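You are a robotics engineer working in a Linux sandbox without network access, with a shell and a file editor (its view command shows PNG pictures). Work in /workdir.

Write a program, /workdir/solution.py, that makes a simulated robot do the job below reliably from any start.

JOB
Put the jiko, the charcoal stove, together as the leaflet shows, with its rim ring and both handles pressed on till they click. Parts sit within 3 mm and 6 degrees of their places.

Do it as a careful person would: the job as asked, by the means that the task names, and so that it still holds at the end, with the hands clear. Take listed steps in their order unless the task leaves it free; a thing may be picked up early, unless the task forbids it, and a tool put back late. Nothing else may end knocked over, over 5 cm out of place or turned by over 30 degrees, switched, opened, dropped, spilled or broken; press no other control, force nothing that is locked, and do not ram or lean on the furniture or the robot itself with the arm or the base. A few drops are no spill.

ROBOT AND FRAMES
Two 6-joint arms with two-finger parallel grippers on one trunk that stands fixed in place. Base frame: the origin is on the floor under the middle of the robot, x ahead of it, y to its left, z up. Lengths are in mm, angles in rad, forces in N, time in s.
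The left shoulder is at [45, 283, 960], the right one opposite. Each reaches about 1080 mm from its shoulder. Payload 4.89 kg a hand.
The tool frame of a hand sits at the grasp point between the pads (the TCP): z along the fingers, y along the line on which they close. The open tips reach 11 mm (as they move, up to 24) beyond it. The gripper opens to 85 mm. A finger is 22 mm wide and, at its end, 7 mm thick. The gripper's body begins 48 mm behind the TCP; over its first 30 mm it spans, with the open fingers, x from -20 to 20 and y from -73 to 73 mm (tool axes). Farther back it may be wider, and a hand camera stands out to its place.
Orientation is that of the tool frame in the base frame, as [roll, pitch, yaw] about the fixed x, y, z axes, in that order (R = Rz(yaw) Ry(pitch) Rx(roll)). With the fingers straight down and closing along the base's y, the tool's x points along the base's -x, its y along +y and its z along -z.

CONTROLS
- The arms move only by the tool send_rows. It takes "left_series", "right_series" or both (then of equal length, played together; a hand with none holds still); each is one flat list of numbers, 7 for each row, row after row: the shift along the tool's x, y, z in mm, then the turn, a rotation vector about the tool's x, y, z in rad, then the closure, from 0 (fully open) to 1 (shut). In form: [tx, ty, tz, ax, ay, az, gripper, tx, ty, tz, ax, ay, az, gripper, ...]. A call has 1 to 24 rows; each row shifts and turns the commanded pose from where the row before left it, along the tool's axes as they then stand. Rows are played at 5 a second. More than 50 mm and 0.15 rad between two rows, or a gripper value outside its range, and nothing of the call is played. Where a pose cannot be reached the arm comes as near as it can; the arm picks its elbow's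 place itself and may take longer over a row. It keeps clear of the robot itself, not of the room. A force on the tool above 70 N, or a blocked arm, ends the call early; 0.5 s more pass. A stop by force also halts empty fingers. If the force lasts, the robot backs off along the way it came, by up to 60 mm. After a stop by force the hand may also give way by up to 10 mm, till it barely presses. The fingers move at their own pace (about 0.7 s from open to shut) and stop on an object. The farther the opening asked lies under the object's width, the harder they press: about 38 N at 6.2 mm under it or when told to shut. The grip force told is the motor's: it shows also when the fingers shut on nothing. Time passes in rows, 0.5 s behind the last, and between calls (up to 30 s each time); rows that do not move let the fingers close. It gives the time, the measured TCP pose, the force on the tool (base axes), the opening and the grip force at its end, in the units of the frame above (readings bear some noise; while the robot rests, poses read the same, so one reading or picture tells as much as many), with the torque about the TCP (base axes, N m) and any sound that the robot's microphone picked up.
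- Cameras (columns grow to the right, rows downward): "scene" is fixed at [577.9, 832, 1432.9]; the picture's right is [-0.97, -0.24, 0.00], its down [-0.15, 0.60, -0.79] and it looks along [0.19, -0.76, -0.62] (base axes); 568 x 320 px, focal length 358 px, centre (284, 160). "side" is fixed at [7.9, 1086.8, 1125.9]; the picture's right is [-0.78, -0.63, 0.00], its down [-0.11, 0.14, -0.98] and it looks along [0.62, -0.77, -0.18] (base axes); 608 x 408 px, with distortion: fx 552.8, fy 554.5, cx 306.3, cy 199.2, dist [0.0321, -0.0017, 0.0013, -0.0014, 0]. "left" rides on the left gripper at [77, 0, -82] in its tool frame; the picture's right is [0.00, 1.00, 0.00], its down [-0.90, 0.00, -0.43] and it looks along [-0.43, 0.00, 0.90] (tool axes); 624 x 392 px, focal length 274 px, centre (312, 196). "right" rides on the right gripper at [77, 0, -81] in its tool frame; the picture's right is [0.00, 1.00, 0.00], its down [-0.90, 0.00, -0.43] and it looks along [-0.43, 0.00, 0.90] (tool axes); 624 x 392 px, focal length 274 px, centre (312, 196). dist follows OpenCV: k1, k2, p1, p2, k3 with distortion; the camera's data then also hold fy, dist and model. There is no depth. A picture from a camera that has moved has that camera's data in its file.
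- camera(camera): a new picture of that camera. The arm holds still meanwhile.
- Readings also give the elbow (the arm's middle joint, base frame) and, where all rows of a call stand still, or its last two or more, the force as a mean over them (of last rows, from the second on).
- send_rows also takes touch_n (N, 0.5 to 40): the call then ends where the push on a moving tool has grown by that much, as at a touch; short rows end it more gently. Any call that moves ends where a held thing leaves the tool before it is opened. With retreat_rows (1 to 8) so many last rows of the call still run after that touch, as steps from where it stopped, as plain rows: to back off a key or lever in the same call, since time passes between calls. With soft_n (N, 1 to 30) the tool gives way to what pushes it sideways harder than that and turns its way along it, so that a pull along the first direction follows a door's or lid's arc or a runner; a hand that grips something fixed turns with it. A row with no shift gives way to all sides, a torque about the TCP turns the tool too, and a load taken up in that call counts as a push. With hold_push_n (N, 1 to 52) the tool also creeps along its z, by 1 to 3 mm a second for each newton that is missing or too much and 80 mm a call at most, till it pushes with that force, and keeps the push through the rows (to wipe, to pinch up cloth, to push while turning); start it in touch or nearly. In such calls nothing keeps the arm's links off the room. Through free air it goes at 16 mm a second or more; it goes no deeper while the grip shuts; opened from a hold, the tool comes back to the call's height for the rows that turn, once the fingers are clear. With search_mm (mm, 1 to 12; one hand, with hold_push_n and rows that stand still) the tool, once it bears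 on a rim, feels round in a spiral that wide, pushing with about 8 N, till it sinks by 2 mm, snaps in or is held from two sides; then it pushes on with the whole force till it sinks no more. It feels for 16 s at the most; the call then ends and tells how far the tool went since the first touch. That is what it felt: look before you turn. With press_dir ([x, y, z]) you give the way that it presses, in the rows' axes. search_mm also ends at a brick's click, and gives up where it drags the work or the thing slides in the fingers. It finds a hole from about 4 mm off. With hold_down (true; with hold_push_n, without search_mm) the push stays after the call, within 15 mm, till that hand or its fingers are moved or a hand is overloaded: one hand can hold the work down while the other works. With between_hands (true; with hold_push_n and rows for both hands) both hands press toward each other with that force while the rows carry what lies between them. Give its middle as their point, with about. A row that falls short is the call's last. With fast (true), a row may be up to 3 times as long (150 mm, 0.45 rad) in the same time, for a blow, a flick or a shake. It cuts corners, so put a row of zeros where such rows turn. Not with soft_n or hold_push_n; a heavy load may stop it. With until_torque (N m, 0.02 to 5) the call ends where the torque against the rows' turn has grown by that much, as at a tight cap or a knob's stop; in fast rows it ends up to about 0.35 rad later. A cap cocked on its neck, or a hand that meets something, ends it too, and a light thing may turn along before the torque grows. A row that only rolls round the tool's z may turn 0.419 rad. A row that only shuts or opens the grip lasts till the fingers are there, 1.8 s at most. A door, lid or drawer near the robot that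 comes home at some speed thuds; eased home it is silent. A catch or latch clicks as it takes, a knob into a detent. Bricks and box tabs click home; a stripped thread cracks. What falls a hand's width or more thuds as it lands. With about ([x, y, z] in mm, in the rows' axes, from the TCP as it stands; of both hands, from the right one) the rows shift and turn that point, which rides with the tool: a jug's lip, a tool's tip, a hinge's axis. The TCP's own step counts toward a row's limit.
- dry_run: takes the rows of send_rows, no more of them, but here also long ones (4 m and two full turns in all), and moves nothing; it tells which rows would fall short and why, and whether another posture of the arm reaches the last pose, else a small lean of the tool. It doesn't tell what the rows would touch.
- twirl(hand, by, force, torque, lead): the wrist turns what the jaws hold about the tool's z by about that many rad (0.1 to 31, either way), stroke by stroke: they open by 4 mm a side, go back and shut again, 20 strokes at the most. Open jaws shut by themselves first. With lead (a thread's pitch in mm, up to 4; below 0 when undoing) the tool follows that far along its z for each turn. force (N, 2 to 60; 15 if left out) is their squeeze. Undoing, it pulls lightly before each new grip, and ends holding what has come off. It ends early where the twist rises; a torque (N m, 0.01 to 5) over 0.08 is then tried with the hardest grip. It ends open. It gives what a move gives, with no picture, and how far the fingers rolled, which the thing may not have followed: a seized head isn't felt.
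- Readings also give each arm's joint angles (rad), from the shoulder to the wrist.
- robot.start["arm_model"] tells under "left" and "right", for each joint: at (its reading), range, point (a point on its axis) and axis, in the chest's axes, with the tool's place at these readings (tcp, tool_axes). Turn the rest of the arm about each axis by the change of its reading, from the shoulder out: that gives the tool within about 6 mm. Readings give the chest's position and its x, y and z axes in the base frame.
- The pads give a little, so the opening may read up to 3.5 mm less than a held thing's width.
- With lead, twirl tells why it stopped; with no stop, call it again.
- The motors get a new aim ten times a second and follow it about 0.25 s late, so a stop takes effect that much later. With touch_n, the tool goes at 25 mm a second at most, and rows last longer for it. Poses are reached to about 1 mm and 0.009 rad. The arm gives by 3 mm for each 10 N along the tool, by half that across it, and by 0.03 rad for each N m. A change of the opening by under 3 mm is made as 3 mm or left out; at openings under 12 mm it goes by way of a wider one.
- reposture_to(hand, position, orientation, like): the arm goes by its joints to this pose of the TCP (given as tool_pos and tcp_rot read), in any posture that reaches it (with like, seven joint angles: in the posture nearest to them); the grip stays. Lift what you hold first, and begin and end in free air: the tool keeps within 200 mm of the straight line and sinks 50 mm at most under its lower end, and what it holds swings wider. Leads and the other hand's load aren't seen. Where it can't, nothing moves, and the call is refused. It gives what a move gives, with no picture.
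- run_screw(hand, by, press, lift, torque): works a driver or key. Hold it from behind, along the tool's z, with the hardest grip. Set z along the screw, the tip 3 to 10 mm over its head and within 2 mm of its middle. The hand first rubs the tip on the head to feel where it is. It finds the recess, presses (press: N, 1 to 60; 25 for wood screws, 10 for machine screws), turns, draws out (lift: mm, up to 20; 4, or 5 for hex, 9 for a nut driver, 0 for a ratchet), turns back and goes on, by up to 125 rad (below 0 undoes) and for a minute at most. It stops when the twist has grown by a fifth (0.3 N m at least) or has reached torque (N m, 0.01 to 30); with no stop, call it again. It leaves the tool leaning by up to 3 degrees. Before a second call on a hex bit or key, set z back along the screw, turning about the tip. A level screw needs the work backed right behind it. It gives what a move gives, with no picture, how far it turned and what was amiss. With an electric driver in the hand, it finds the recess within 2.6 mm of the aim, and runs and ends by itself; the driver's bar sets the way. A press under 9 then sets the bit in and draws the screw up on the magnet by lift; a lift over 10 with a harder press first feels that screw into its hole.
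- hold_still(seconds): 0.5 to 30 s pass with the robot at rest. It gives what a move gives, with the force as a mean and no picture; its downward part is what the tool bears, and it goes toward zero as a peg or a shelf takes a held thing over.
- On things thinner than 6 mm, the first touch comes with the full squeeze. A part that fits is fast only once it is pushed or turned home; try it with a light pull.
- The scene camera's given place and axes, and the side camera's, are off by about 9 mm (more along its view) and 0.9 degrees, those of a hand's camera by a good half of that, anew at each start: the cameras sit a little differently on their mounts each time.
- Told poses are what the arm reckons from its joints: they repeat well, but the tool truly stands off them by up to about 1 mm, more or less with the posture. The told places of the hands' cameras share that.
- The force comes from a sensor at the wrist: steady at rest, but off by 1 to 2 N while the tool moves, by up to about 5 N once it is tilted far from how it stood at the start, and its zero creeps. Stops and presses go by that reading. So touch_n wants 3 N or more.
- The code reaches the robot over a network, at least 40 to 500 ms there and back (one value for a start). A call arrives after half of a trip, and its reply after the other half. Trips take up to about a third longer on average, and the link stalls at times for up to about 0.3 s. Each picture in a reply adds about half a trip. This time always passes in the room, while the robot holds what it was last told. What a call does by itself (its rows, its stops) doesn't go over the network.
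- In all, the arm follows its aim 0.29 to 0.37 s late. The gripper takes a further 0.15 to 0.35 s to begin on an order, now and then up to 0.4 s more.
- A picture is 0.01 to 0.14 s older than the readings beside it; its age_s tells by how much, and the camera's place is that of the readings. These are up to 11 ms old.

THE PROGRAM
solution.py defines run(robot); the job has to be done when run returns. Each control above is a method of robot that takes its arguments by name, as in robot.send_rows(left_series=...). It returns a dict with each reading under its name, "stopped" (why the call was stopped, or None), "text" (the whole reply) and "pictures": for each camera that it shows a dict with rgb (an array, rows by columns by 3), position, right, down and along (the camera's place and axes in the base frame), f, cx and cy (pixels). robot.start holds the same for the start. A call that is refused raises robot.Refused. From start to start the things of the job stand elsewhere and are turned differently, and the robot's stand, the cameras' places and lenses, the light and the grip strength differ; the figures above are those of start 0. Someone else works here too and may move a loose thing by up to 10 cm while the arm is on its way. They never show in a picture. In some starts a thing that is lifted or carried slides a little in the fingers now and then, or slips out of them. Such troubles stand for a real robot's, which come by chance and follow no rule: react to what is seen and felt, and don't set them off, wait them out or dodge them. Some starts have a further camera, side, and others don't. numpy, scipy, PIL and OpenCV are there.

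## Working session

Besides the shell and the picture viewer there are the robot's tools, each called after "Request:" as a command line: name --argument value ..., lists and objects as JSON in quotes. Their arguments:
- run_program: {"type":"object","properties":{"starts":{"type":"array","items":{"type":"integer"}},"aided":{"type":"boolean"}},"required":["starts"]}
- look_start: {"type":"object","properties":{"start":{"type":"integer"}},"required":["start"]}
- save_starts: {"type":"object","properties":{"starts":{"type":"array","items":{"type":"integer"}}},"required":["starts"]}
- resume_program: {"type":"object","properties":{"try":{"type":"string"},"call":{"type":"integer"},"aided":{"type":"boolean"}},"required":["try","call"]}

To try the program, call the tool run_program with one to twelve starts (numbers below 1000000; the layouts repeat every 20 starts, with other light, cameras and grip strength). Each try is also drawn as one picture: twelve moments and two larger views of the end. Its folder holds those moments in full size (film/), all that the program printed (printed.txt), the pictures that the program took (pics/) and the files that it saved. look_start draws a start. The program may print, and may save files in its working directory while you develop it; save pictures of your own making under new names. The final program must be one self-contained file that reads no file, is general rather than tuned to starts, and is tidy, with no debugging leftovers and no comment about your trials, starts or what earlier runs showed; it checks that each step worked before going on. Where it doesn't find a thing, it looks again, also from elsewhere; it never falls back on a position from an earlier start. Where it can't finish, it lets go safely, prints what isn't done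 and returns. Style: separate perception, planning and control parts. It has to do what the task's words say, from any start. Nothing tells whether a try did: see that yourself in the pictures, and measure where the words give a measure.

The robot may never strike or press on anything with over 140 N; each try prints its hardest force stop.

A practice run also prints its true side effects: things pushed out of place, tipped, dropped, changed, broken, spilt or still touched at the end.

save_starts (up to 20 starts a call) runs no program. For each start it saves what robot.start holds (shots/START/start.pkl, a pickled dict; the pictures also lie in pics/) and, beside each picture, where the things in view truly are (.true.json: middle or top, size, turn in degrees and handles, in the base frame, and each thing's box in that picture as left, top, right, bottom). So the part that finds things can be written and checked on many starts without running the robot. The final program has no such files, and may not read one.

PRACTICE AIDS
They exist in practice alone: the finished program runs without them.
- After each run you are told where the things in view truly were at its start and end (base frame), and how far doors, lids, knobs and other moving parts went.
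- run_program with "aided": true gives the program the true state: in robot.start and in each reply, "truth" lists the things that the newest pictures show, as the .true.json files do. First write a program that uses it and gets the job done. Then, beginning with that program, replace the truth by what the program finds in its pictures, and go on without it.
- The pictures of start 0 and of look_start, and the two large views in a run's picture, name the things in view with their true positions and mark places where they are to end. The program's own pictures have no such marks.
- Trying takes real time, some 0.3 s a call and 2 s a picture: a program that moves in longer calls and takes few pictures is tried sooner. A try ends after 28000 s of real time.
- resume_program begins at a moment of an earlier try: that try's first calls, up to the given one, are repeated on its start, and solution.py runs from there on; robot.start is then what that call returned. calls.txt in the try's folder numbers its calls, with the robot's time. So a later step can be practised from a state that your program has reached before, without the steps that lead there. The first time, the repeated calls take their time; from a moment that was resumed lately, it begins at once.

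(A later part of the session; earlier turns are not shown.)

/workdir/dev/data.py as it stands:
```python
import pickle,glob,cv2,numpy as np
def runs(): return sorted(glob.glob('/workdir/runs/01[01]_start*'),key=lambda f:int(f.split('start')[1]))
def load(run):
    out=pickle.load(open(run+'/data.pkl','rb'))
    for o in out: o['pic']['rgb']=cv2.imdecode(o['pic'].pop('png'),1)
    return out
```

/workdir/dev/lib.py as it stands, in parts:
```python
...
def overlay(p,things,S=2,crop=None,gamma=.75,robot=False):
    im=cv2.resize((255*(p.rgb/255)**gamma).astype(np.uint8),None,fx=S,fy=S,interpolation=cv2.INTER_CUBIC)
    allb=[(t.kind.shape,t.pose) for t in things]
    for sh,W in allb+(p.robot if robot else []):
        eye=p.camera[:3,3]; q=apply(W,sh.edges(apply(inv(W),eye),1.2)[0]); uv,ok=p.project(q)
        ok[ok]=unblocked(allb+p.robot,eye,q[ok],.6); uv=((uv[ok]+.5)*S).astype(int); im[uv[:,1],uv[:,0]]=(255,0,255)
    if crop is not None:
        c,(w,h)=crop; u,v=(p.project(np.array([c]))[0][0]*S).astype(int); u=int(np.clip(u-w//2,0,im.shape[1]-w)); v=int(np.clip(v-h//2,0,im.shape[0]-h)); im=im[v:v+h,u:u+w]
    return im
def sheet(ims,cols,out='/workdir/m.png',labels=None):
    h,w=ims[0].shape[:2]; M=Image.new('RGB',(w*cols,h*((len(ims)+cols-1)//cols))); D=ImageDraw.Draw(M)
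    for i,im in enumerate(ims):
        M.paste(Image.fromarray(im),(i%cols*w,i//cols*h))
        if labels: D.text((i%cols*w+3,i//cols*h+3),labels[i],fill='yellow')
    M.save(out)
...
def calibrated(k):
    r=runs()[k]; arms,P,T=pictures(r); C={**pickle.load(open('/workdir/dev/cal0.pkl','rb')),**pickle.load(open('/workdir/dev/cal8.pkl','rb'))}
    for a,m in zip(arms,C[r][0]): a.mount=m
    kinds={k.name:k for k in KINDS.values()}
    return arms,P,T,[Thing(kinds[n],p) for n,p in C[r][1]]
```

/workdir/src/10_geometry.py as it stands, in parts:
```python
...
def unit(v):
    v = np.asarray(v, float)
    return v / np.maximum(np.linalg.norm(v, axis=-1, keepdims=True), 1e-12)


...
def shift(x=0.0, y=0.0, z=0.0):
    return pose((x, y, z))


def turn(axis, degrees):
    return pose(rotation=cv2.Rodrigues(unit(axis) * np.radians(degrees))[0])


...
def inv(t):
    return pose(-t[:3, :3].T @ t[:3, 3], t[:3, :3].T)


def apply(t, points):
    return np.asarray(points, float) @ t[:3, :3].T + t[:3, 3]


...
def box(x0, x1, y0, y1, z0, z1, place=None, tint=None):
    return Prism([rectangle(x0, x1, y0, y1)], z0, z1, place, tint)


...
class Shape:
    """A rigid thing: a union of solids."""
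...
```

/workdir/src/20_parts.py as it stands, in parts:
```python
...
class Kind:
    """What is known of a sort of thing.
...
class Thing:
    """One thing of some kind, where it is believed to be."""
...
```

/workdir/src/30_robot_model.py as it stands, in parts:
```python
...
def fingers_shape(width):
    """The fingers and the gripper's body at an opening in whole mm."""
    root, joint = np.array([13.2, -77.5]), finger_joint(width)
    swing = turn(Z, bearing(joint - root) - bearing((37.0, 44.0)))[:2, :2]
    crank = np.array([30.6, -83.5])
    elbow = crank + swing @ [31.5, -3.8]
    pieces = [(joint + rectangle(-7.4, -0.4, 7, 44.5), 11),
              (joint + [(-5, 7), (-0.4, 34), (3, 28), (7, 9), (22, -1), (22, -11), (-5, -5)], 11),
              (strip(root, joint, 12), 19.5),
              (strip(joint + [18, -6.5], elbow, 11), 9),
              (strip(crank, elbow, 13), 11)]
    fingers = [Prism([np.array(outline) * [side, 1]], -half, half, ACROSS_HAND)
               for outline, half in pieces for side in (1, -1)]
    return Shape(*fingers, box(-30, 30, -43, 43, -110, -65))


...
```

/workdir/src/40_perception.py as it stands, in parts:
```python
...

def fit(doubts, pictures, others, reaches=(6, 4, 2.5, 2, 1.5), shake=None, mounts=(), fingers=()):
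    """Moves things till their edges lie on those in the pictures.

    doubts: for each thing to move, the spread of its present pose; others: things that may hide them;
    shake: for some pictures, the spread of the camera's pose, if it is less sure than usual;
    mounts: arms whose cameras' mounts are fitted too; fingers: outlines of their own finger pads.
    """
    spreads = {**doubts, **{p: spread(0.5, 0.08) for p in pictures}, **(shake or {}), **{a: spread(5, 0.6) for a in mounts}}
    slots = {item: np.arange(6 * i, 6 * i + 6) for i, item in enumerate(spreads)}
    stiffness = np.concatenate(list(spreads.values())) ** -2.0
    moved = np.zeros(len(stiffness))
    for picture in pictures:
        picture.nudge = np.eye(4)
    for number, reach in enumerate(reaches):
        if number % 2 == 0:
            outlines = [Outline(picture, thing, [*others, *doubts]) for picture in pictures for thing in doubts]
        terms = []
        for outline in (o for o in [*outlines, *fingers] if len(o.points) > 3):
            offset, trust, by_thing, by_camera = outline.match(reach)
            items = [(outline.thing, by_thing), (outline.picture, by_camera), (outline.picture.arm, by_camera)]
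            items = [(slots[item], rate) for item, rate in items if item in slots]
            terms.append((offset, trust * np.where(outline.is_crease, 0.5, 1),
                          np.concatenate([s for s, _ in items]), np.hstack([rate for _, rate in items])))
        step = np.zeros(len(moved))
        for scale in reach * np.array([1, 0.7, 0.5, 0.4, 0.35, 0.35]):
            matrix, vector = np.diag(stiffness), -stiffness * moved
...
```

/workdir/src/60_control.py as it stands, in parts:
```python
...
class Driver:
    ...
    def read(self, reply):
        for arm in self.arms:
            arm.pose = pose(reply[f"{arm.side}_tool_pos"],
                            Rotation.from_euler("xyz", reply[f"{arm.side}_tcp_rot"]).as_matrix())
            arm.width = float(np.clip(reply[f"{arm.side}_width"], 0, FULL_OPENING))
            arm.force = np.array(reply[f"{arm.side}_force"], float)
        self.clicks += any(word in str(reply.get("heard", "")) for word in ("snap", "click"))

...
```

View /workdir/m.png

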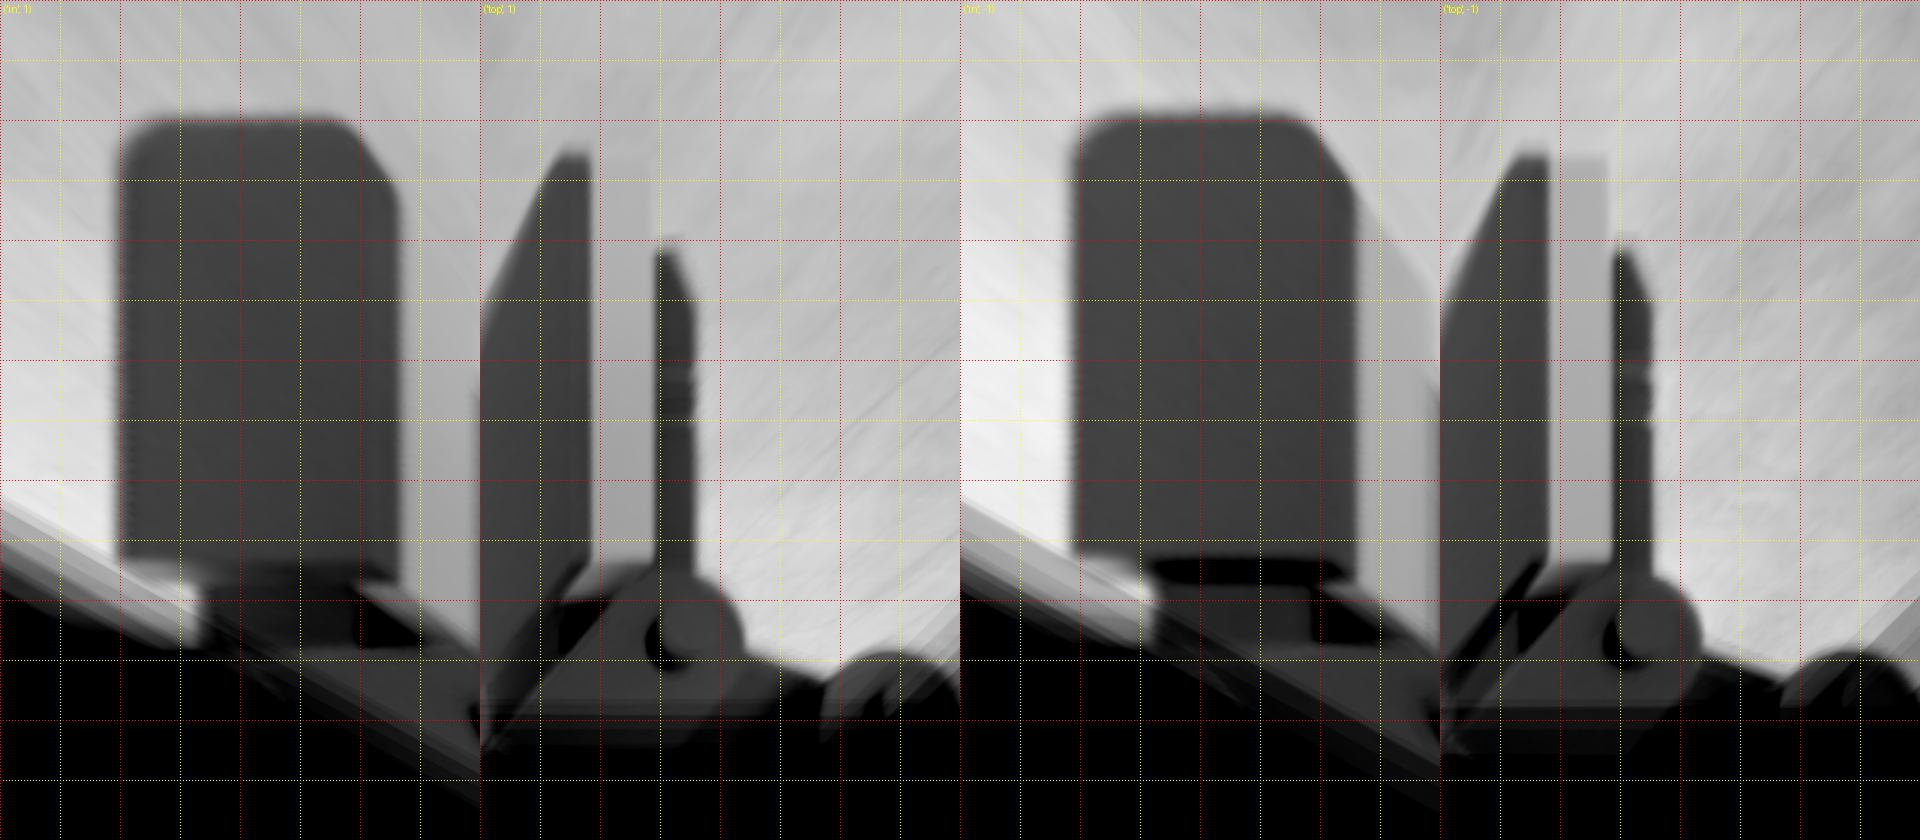

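```bash
cd /workdir; python - <<'E'
p='src/30_robot_model.py'; s=open(p).read()
s=s.replace("(joint + [(-5, 7), (-0.4, 34), (3, 28), (7, 9), (22, -1), (22, -11), (-5, -5)], 11),","(joint + [(-5, 7), (-0.4, 34), (4, 28), (4, 5), (20, -1), (22, -11), (-5, -5)], 8),")
open(p,'w').write(s)
p='src/40_perception.py'; s=open(p).read()
s=s.replace(", mounts=(), fingers=()):",", mounts=()):").replace("mounts: arms whose cameras' mounts are fitted too; fingers: outlines of their own finger pads.","mounts: arms whose cameras' mounts are fitted too.").replace("(o for o in [*outlines, *fingers] if","(o for o in outlines if")
open(p,'w').write(s)
E
sed -i 's/im\[uv\[:,1\],uv\[:,0\]\]=(255,0,255)/im[uv[:,1],uv[:,0]]=(255,0,255)/; s/apply(inv(W),eye),1.2)/apply(inv(W),eye),1.2\/S)/' dev/lib.py
cat > dev/t6.py <<'E'
exec(open('/workdir/dev/lib.py').read())
ims=[]
for k in (8,13):
    arms,P,T,things=calibrated(k)
    for p in P:
        if p.name=='hand': ims.append(overlay(p,[],2,robot=True,gamma=.5)[:700,300:940])
sheet(ims,3)
E
python dev/t6.py
```

```text
(no output)
```

View /workdir/m.png

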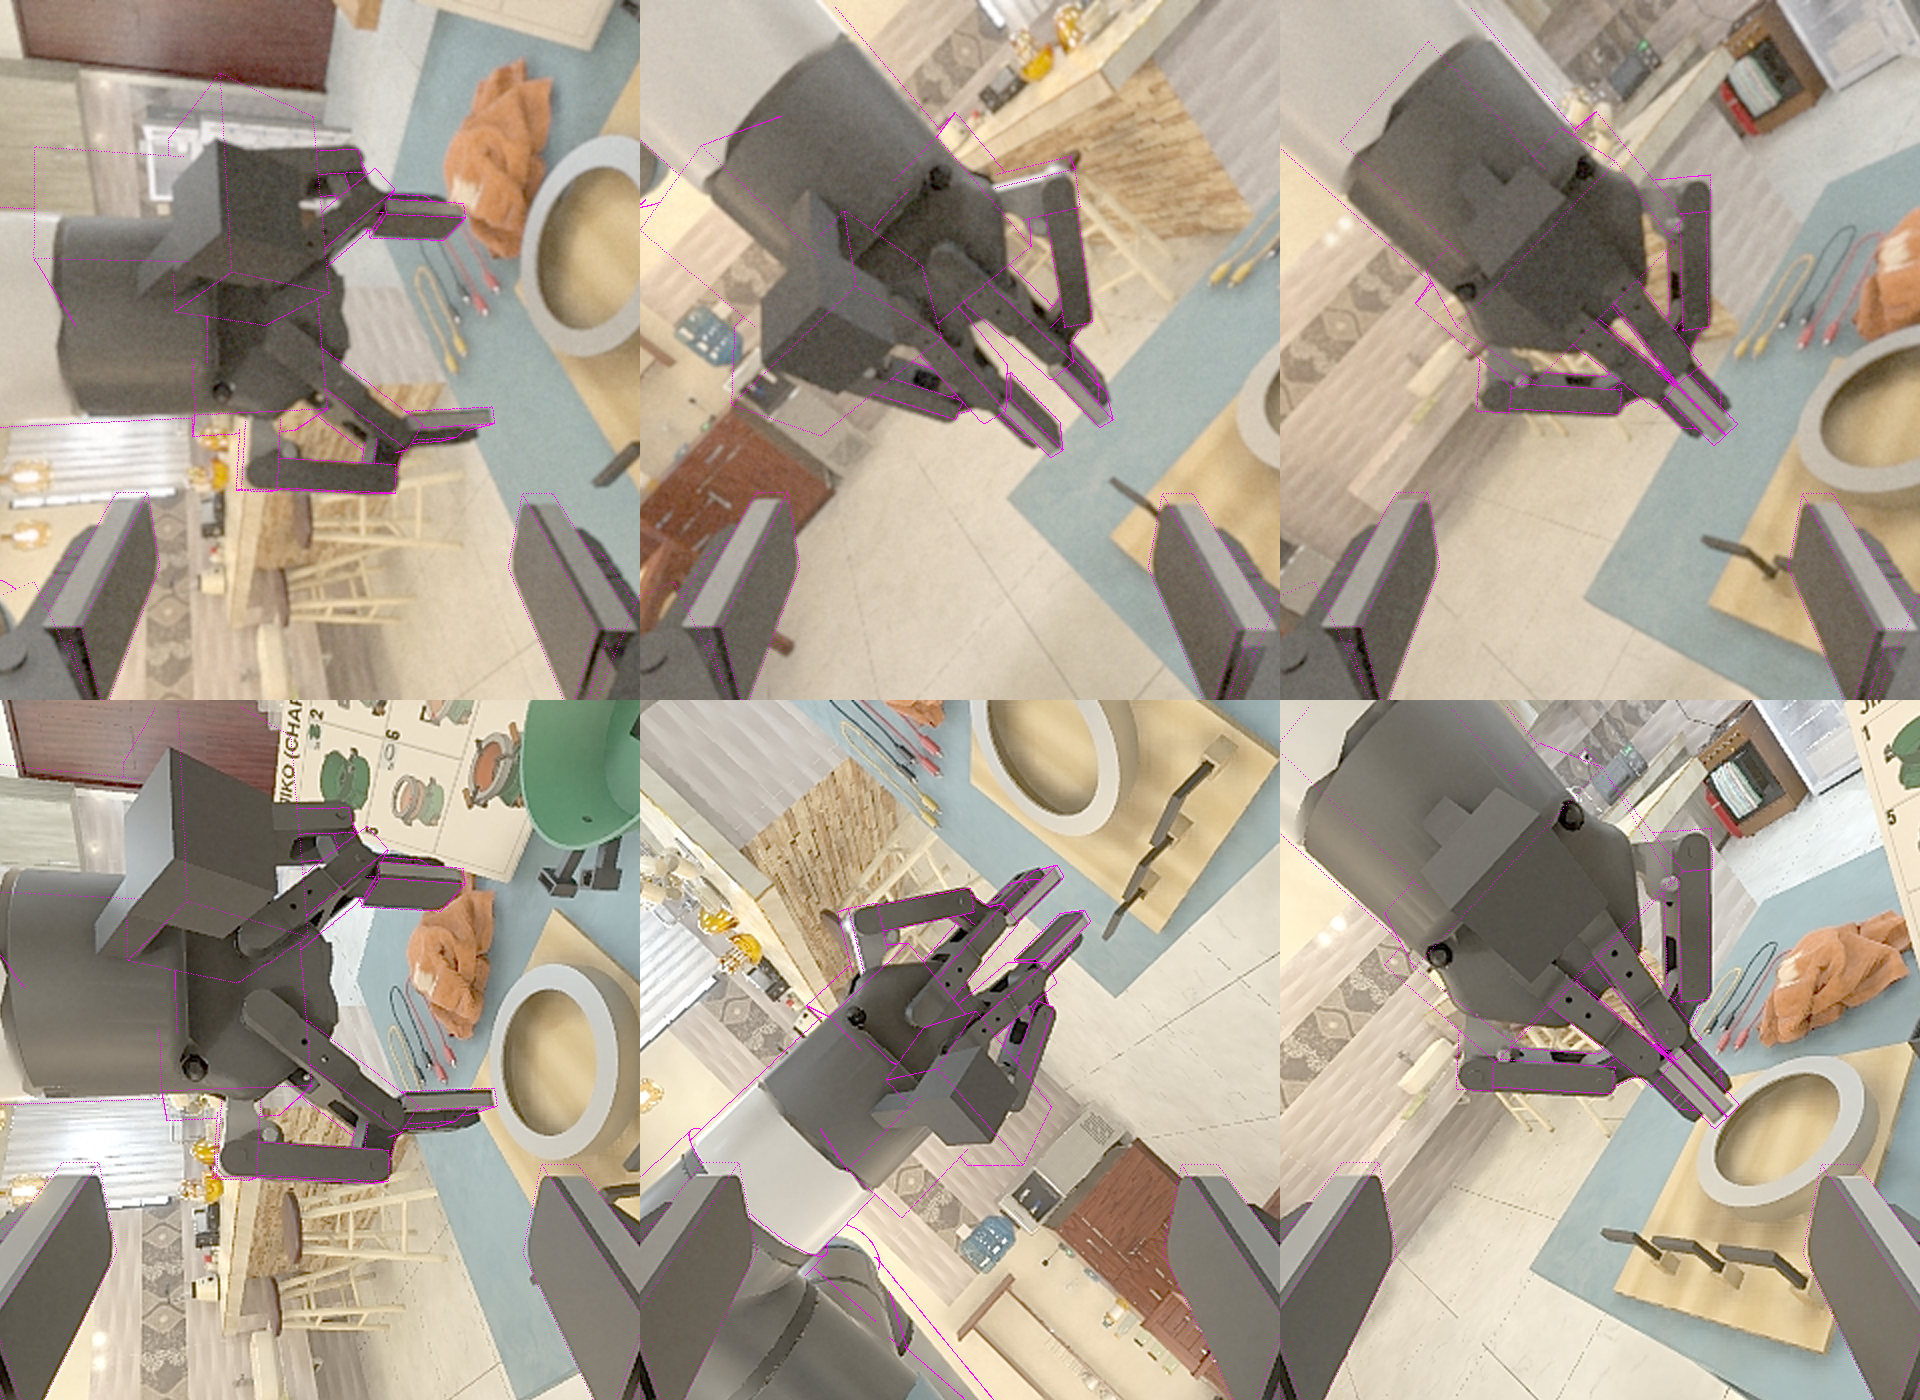

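```bash
cd /workdir; cat > dev/t6.py <<'E'
exec(open('/workdir/dev/lib.py').read())
arms,P,T,things=calibrated(13)
H=[p for p in P if p.name=='hand']
# rectify nothing: triangulate hand-picked corners
def ray(p,uv):
    uv=(np.array(uv,float)+[300,0])/2-.5; d=np.r_[(uv-p.centre)/p.focal,1]; W=inv(p.robot[1][1])@p.camera
    return W[:3,3],unit(W[:3,:3]@d)
def tri(obs):
    A=np.zeros((3,3));b=np.zeros(3)
    R=[ray(H[i],uv) for i,uv in obs]
    for o,d in R: M=np.eye(3)-np.outer(d,d); A+=M; b+=M@o
    x=np.linalg.solve(A,b); return x,[np.linalg.norm(np.cross(x-o,d)).round(1) for o,d in R]
for p in H: print((inv(p.robot[1][1])@p.camera)[:3,3])
ims=[]
for k in (13,14):
  arms,P,T,things=calibrated(k)
  for p in P:
    if p.name=='hand':
        W=p.robot[1][1]; th=Thing(Kind('c',Shape(box(-21,21,-21,21,-23,0,shift(77,0,-81.6)@turn(Y,-25.5))),[]),W); p.robot=[]
        ims.append(overlay(p,[th],3,gamma=.45,crop=(apply(W,(60,0,-95)),(620,620))))
sheet(ims,3)
E
python dev/t6.py
```

```text
[ 192.84   75.84 -105.47]
[ 255.73  -88.42 -127.13]
[ 208.39    4.22 -101.75]
```

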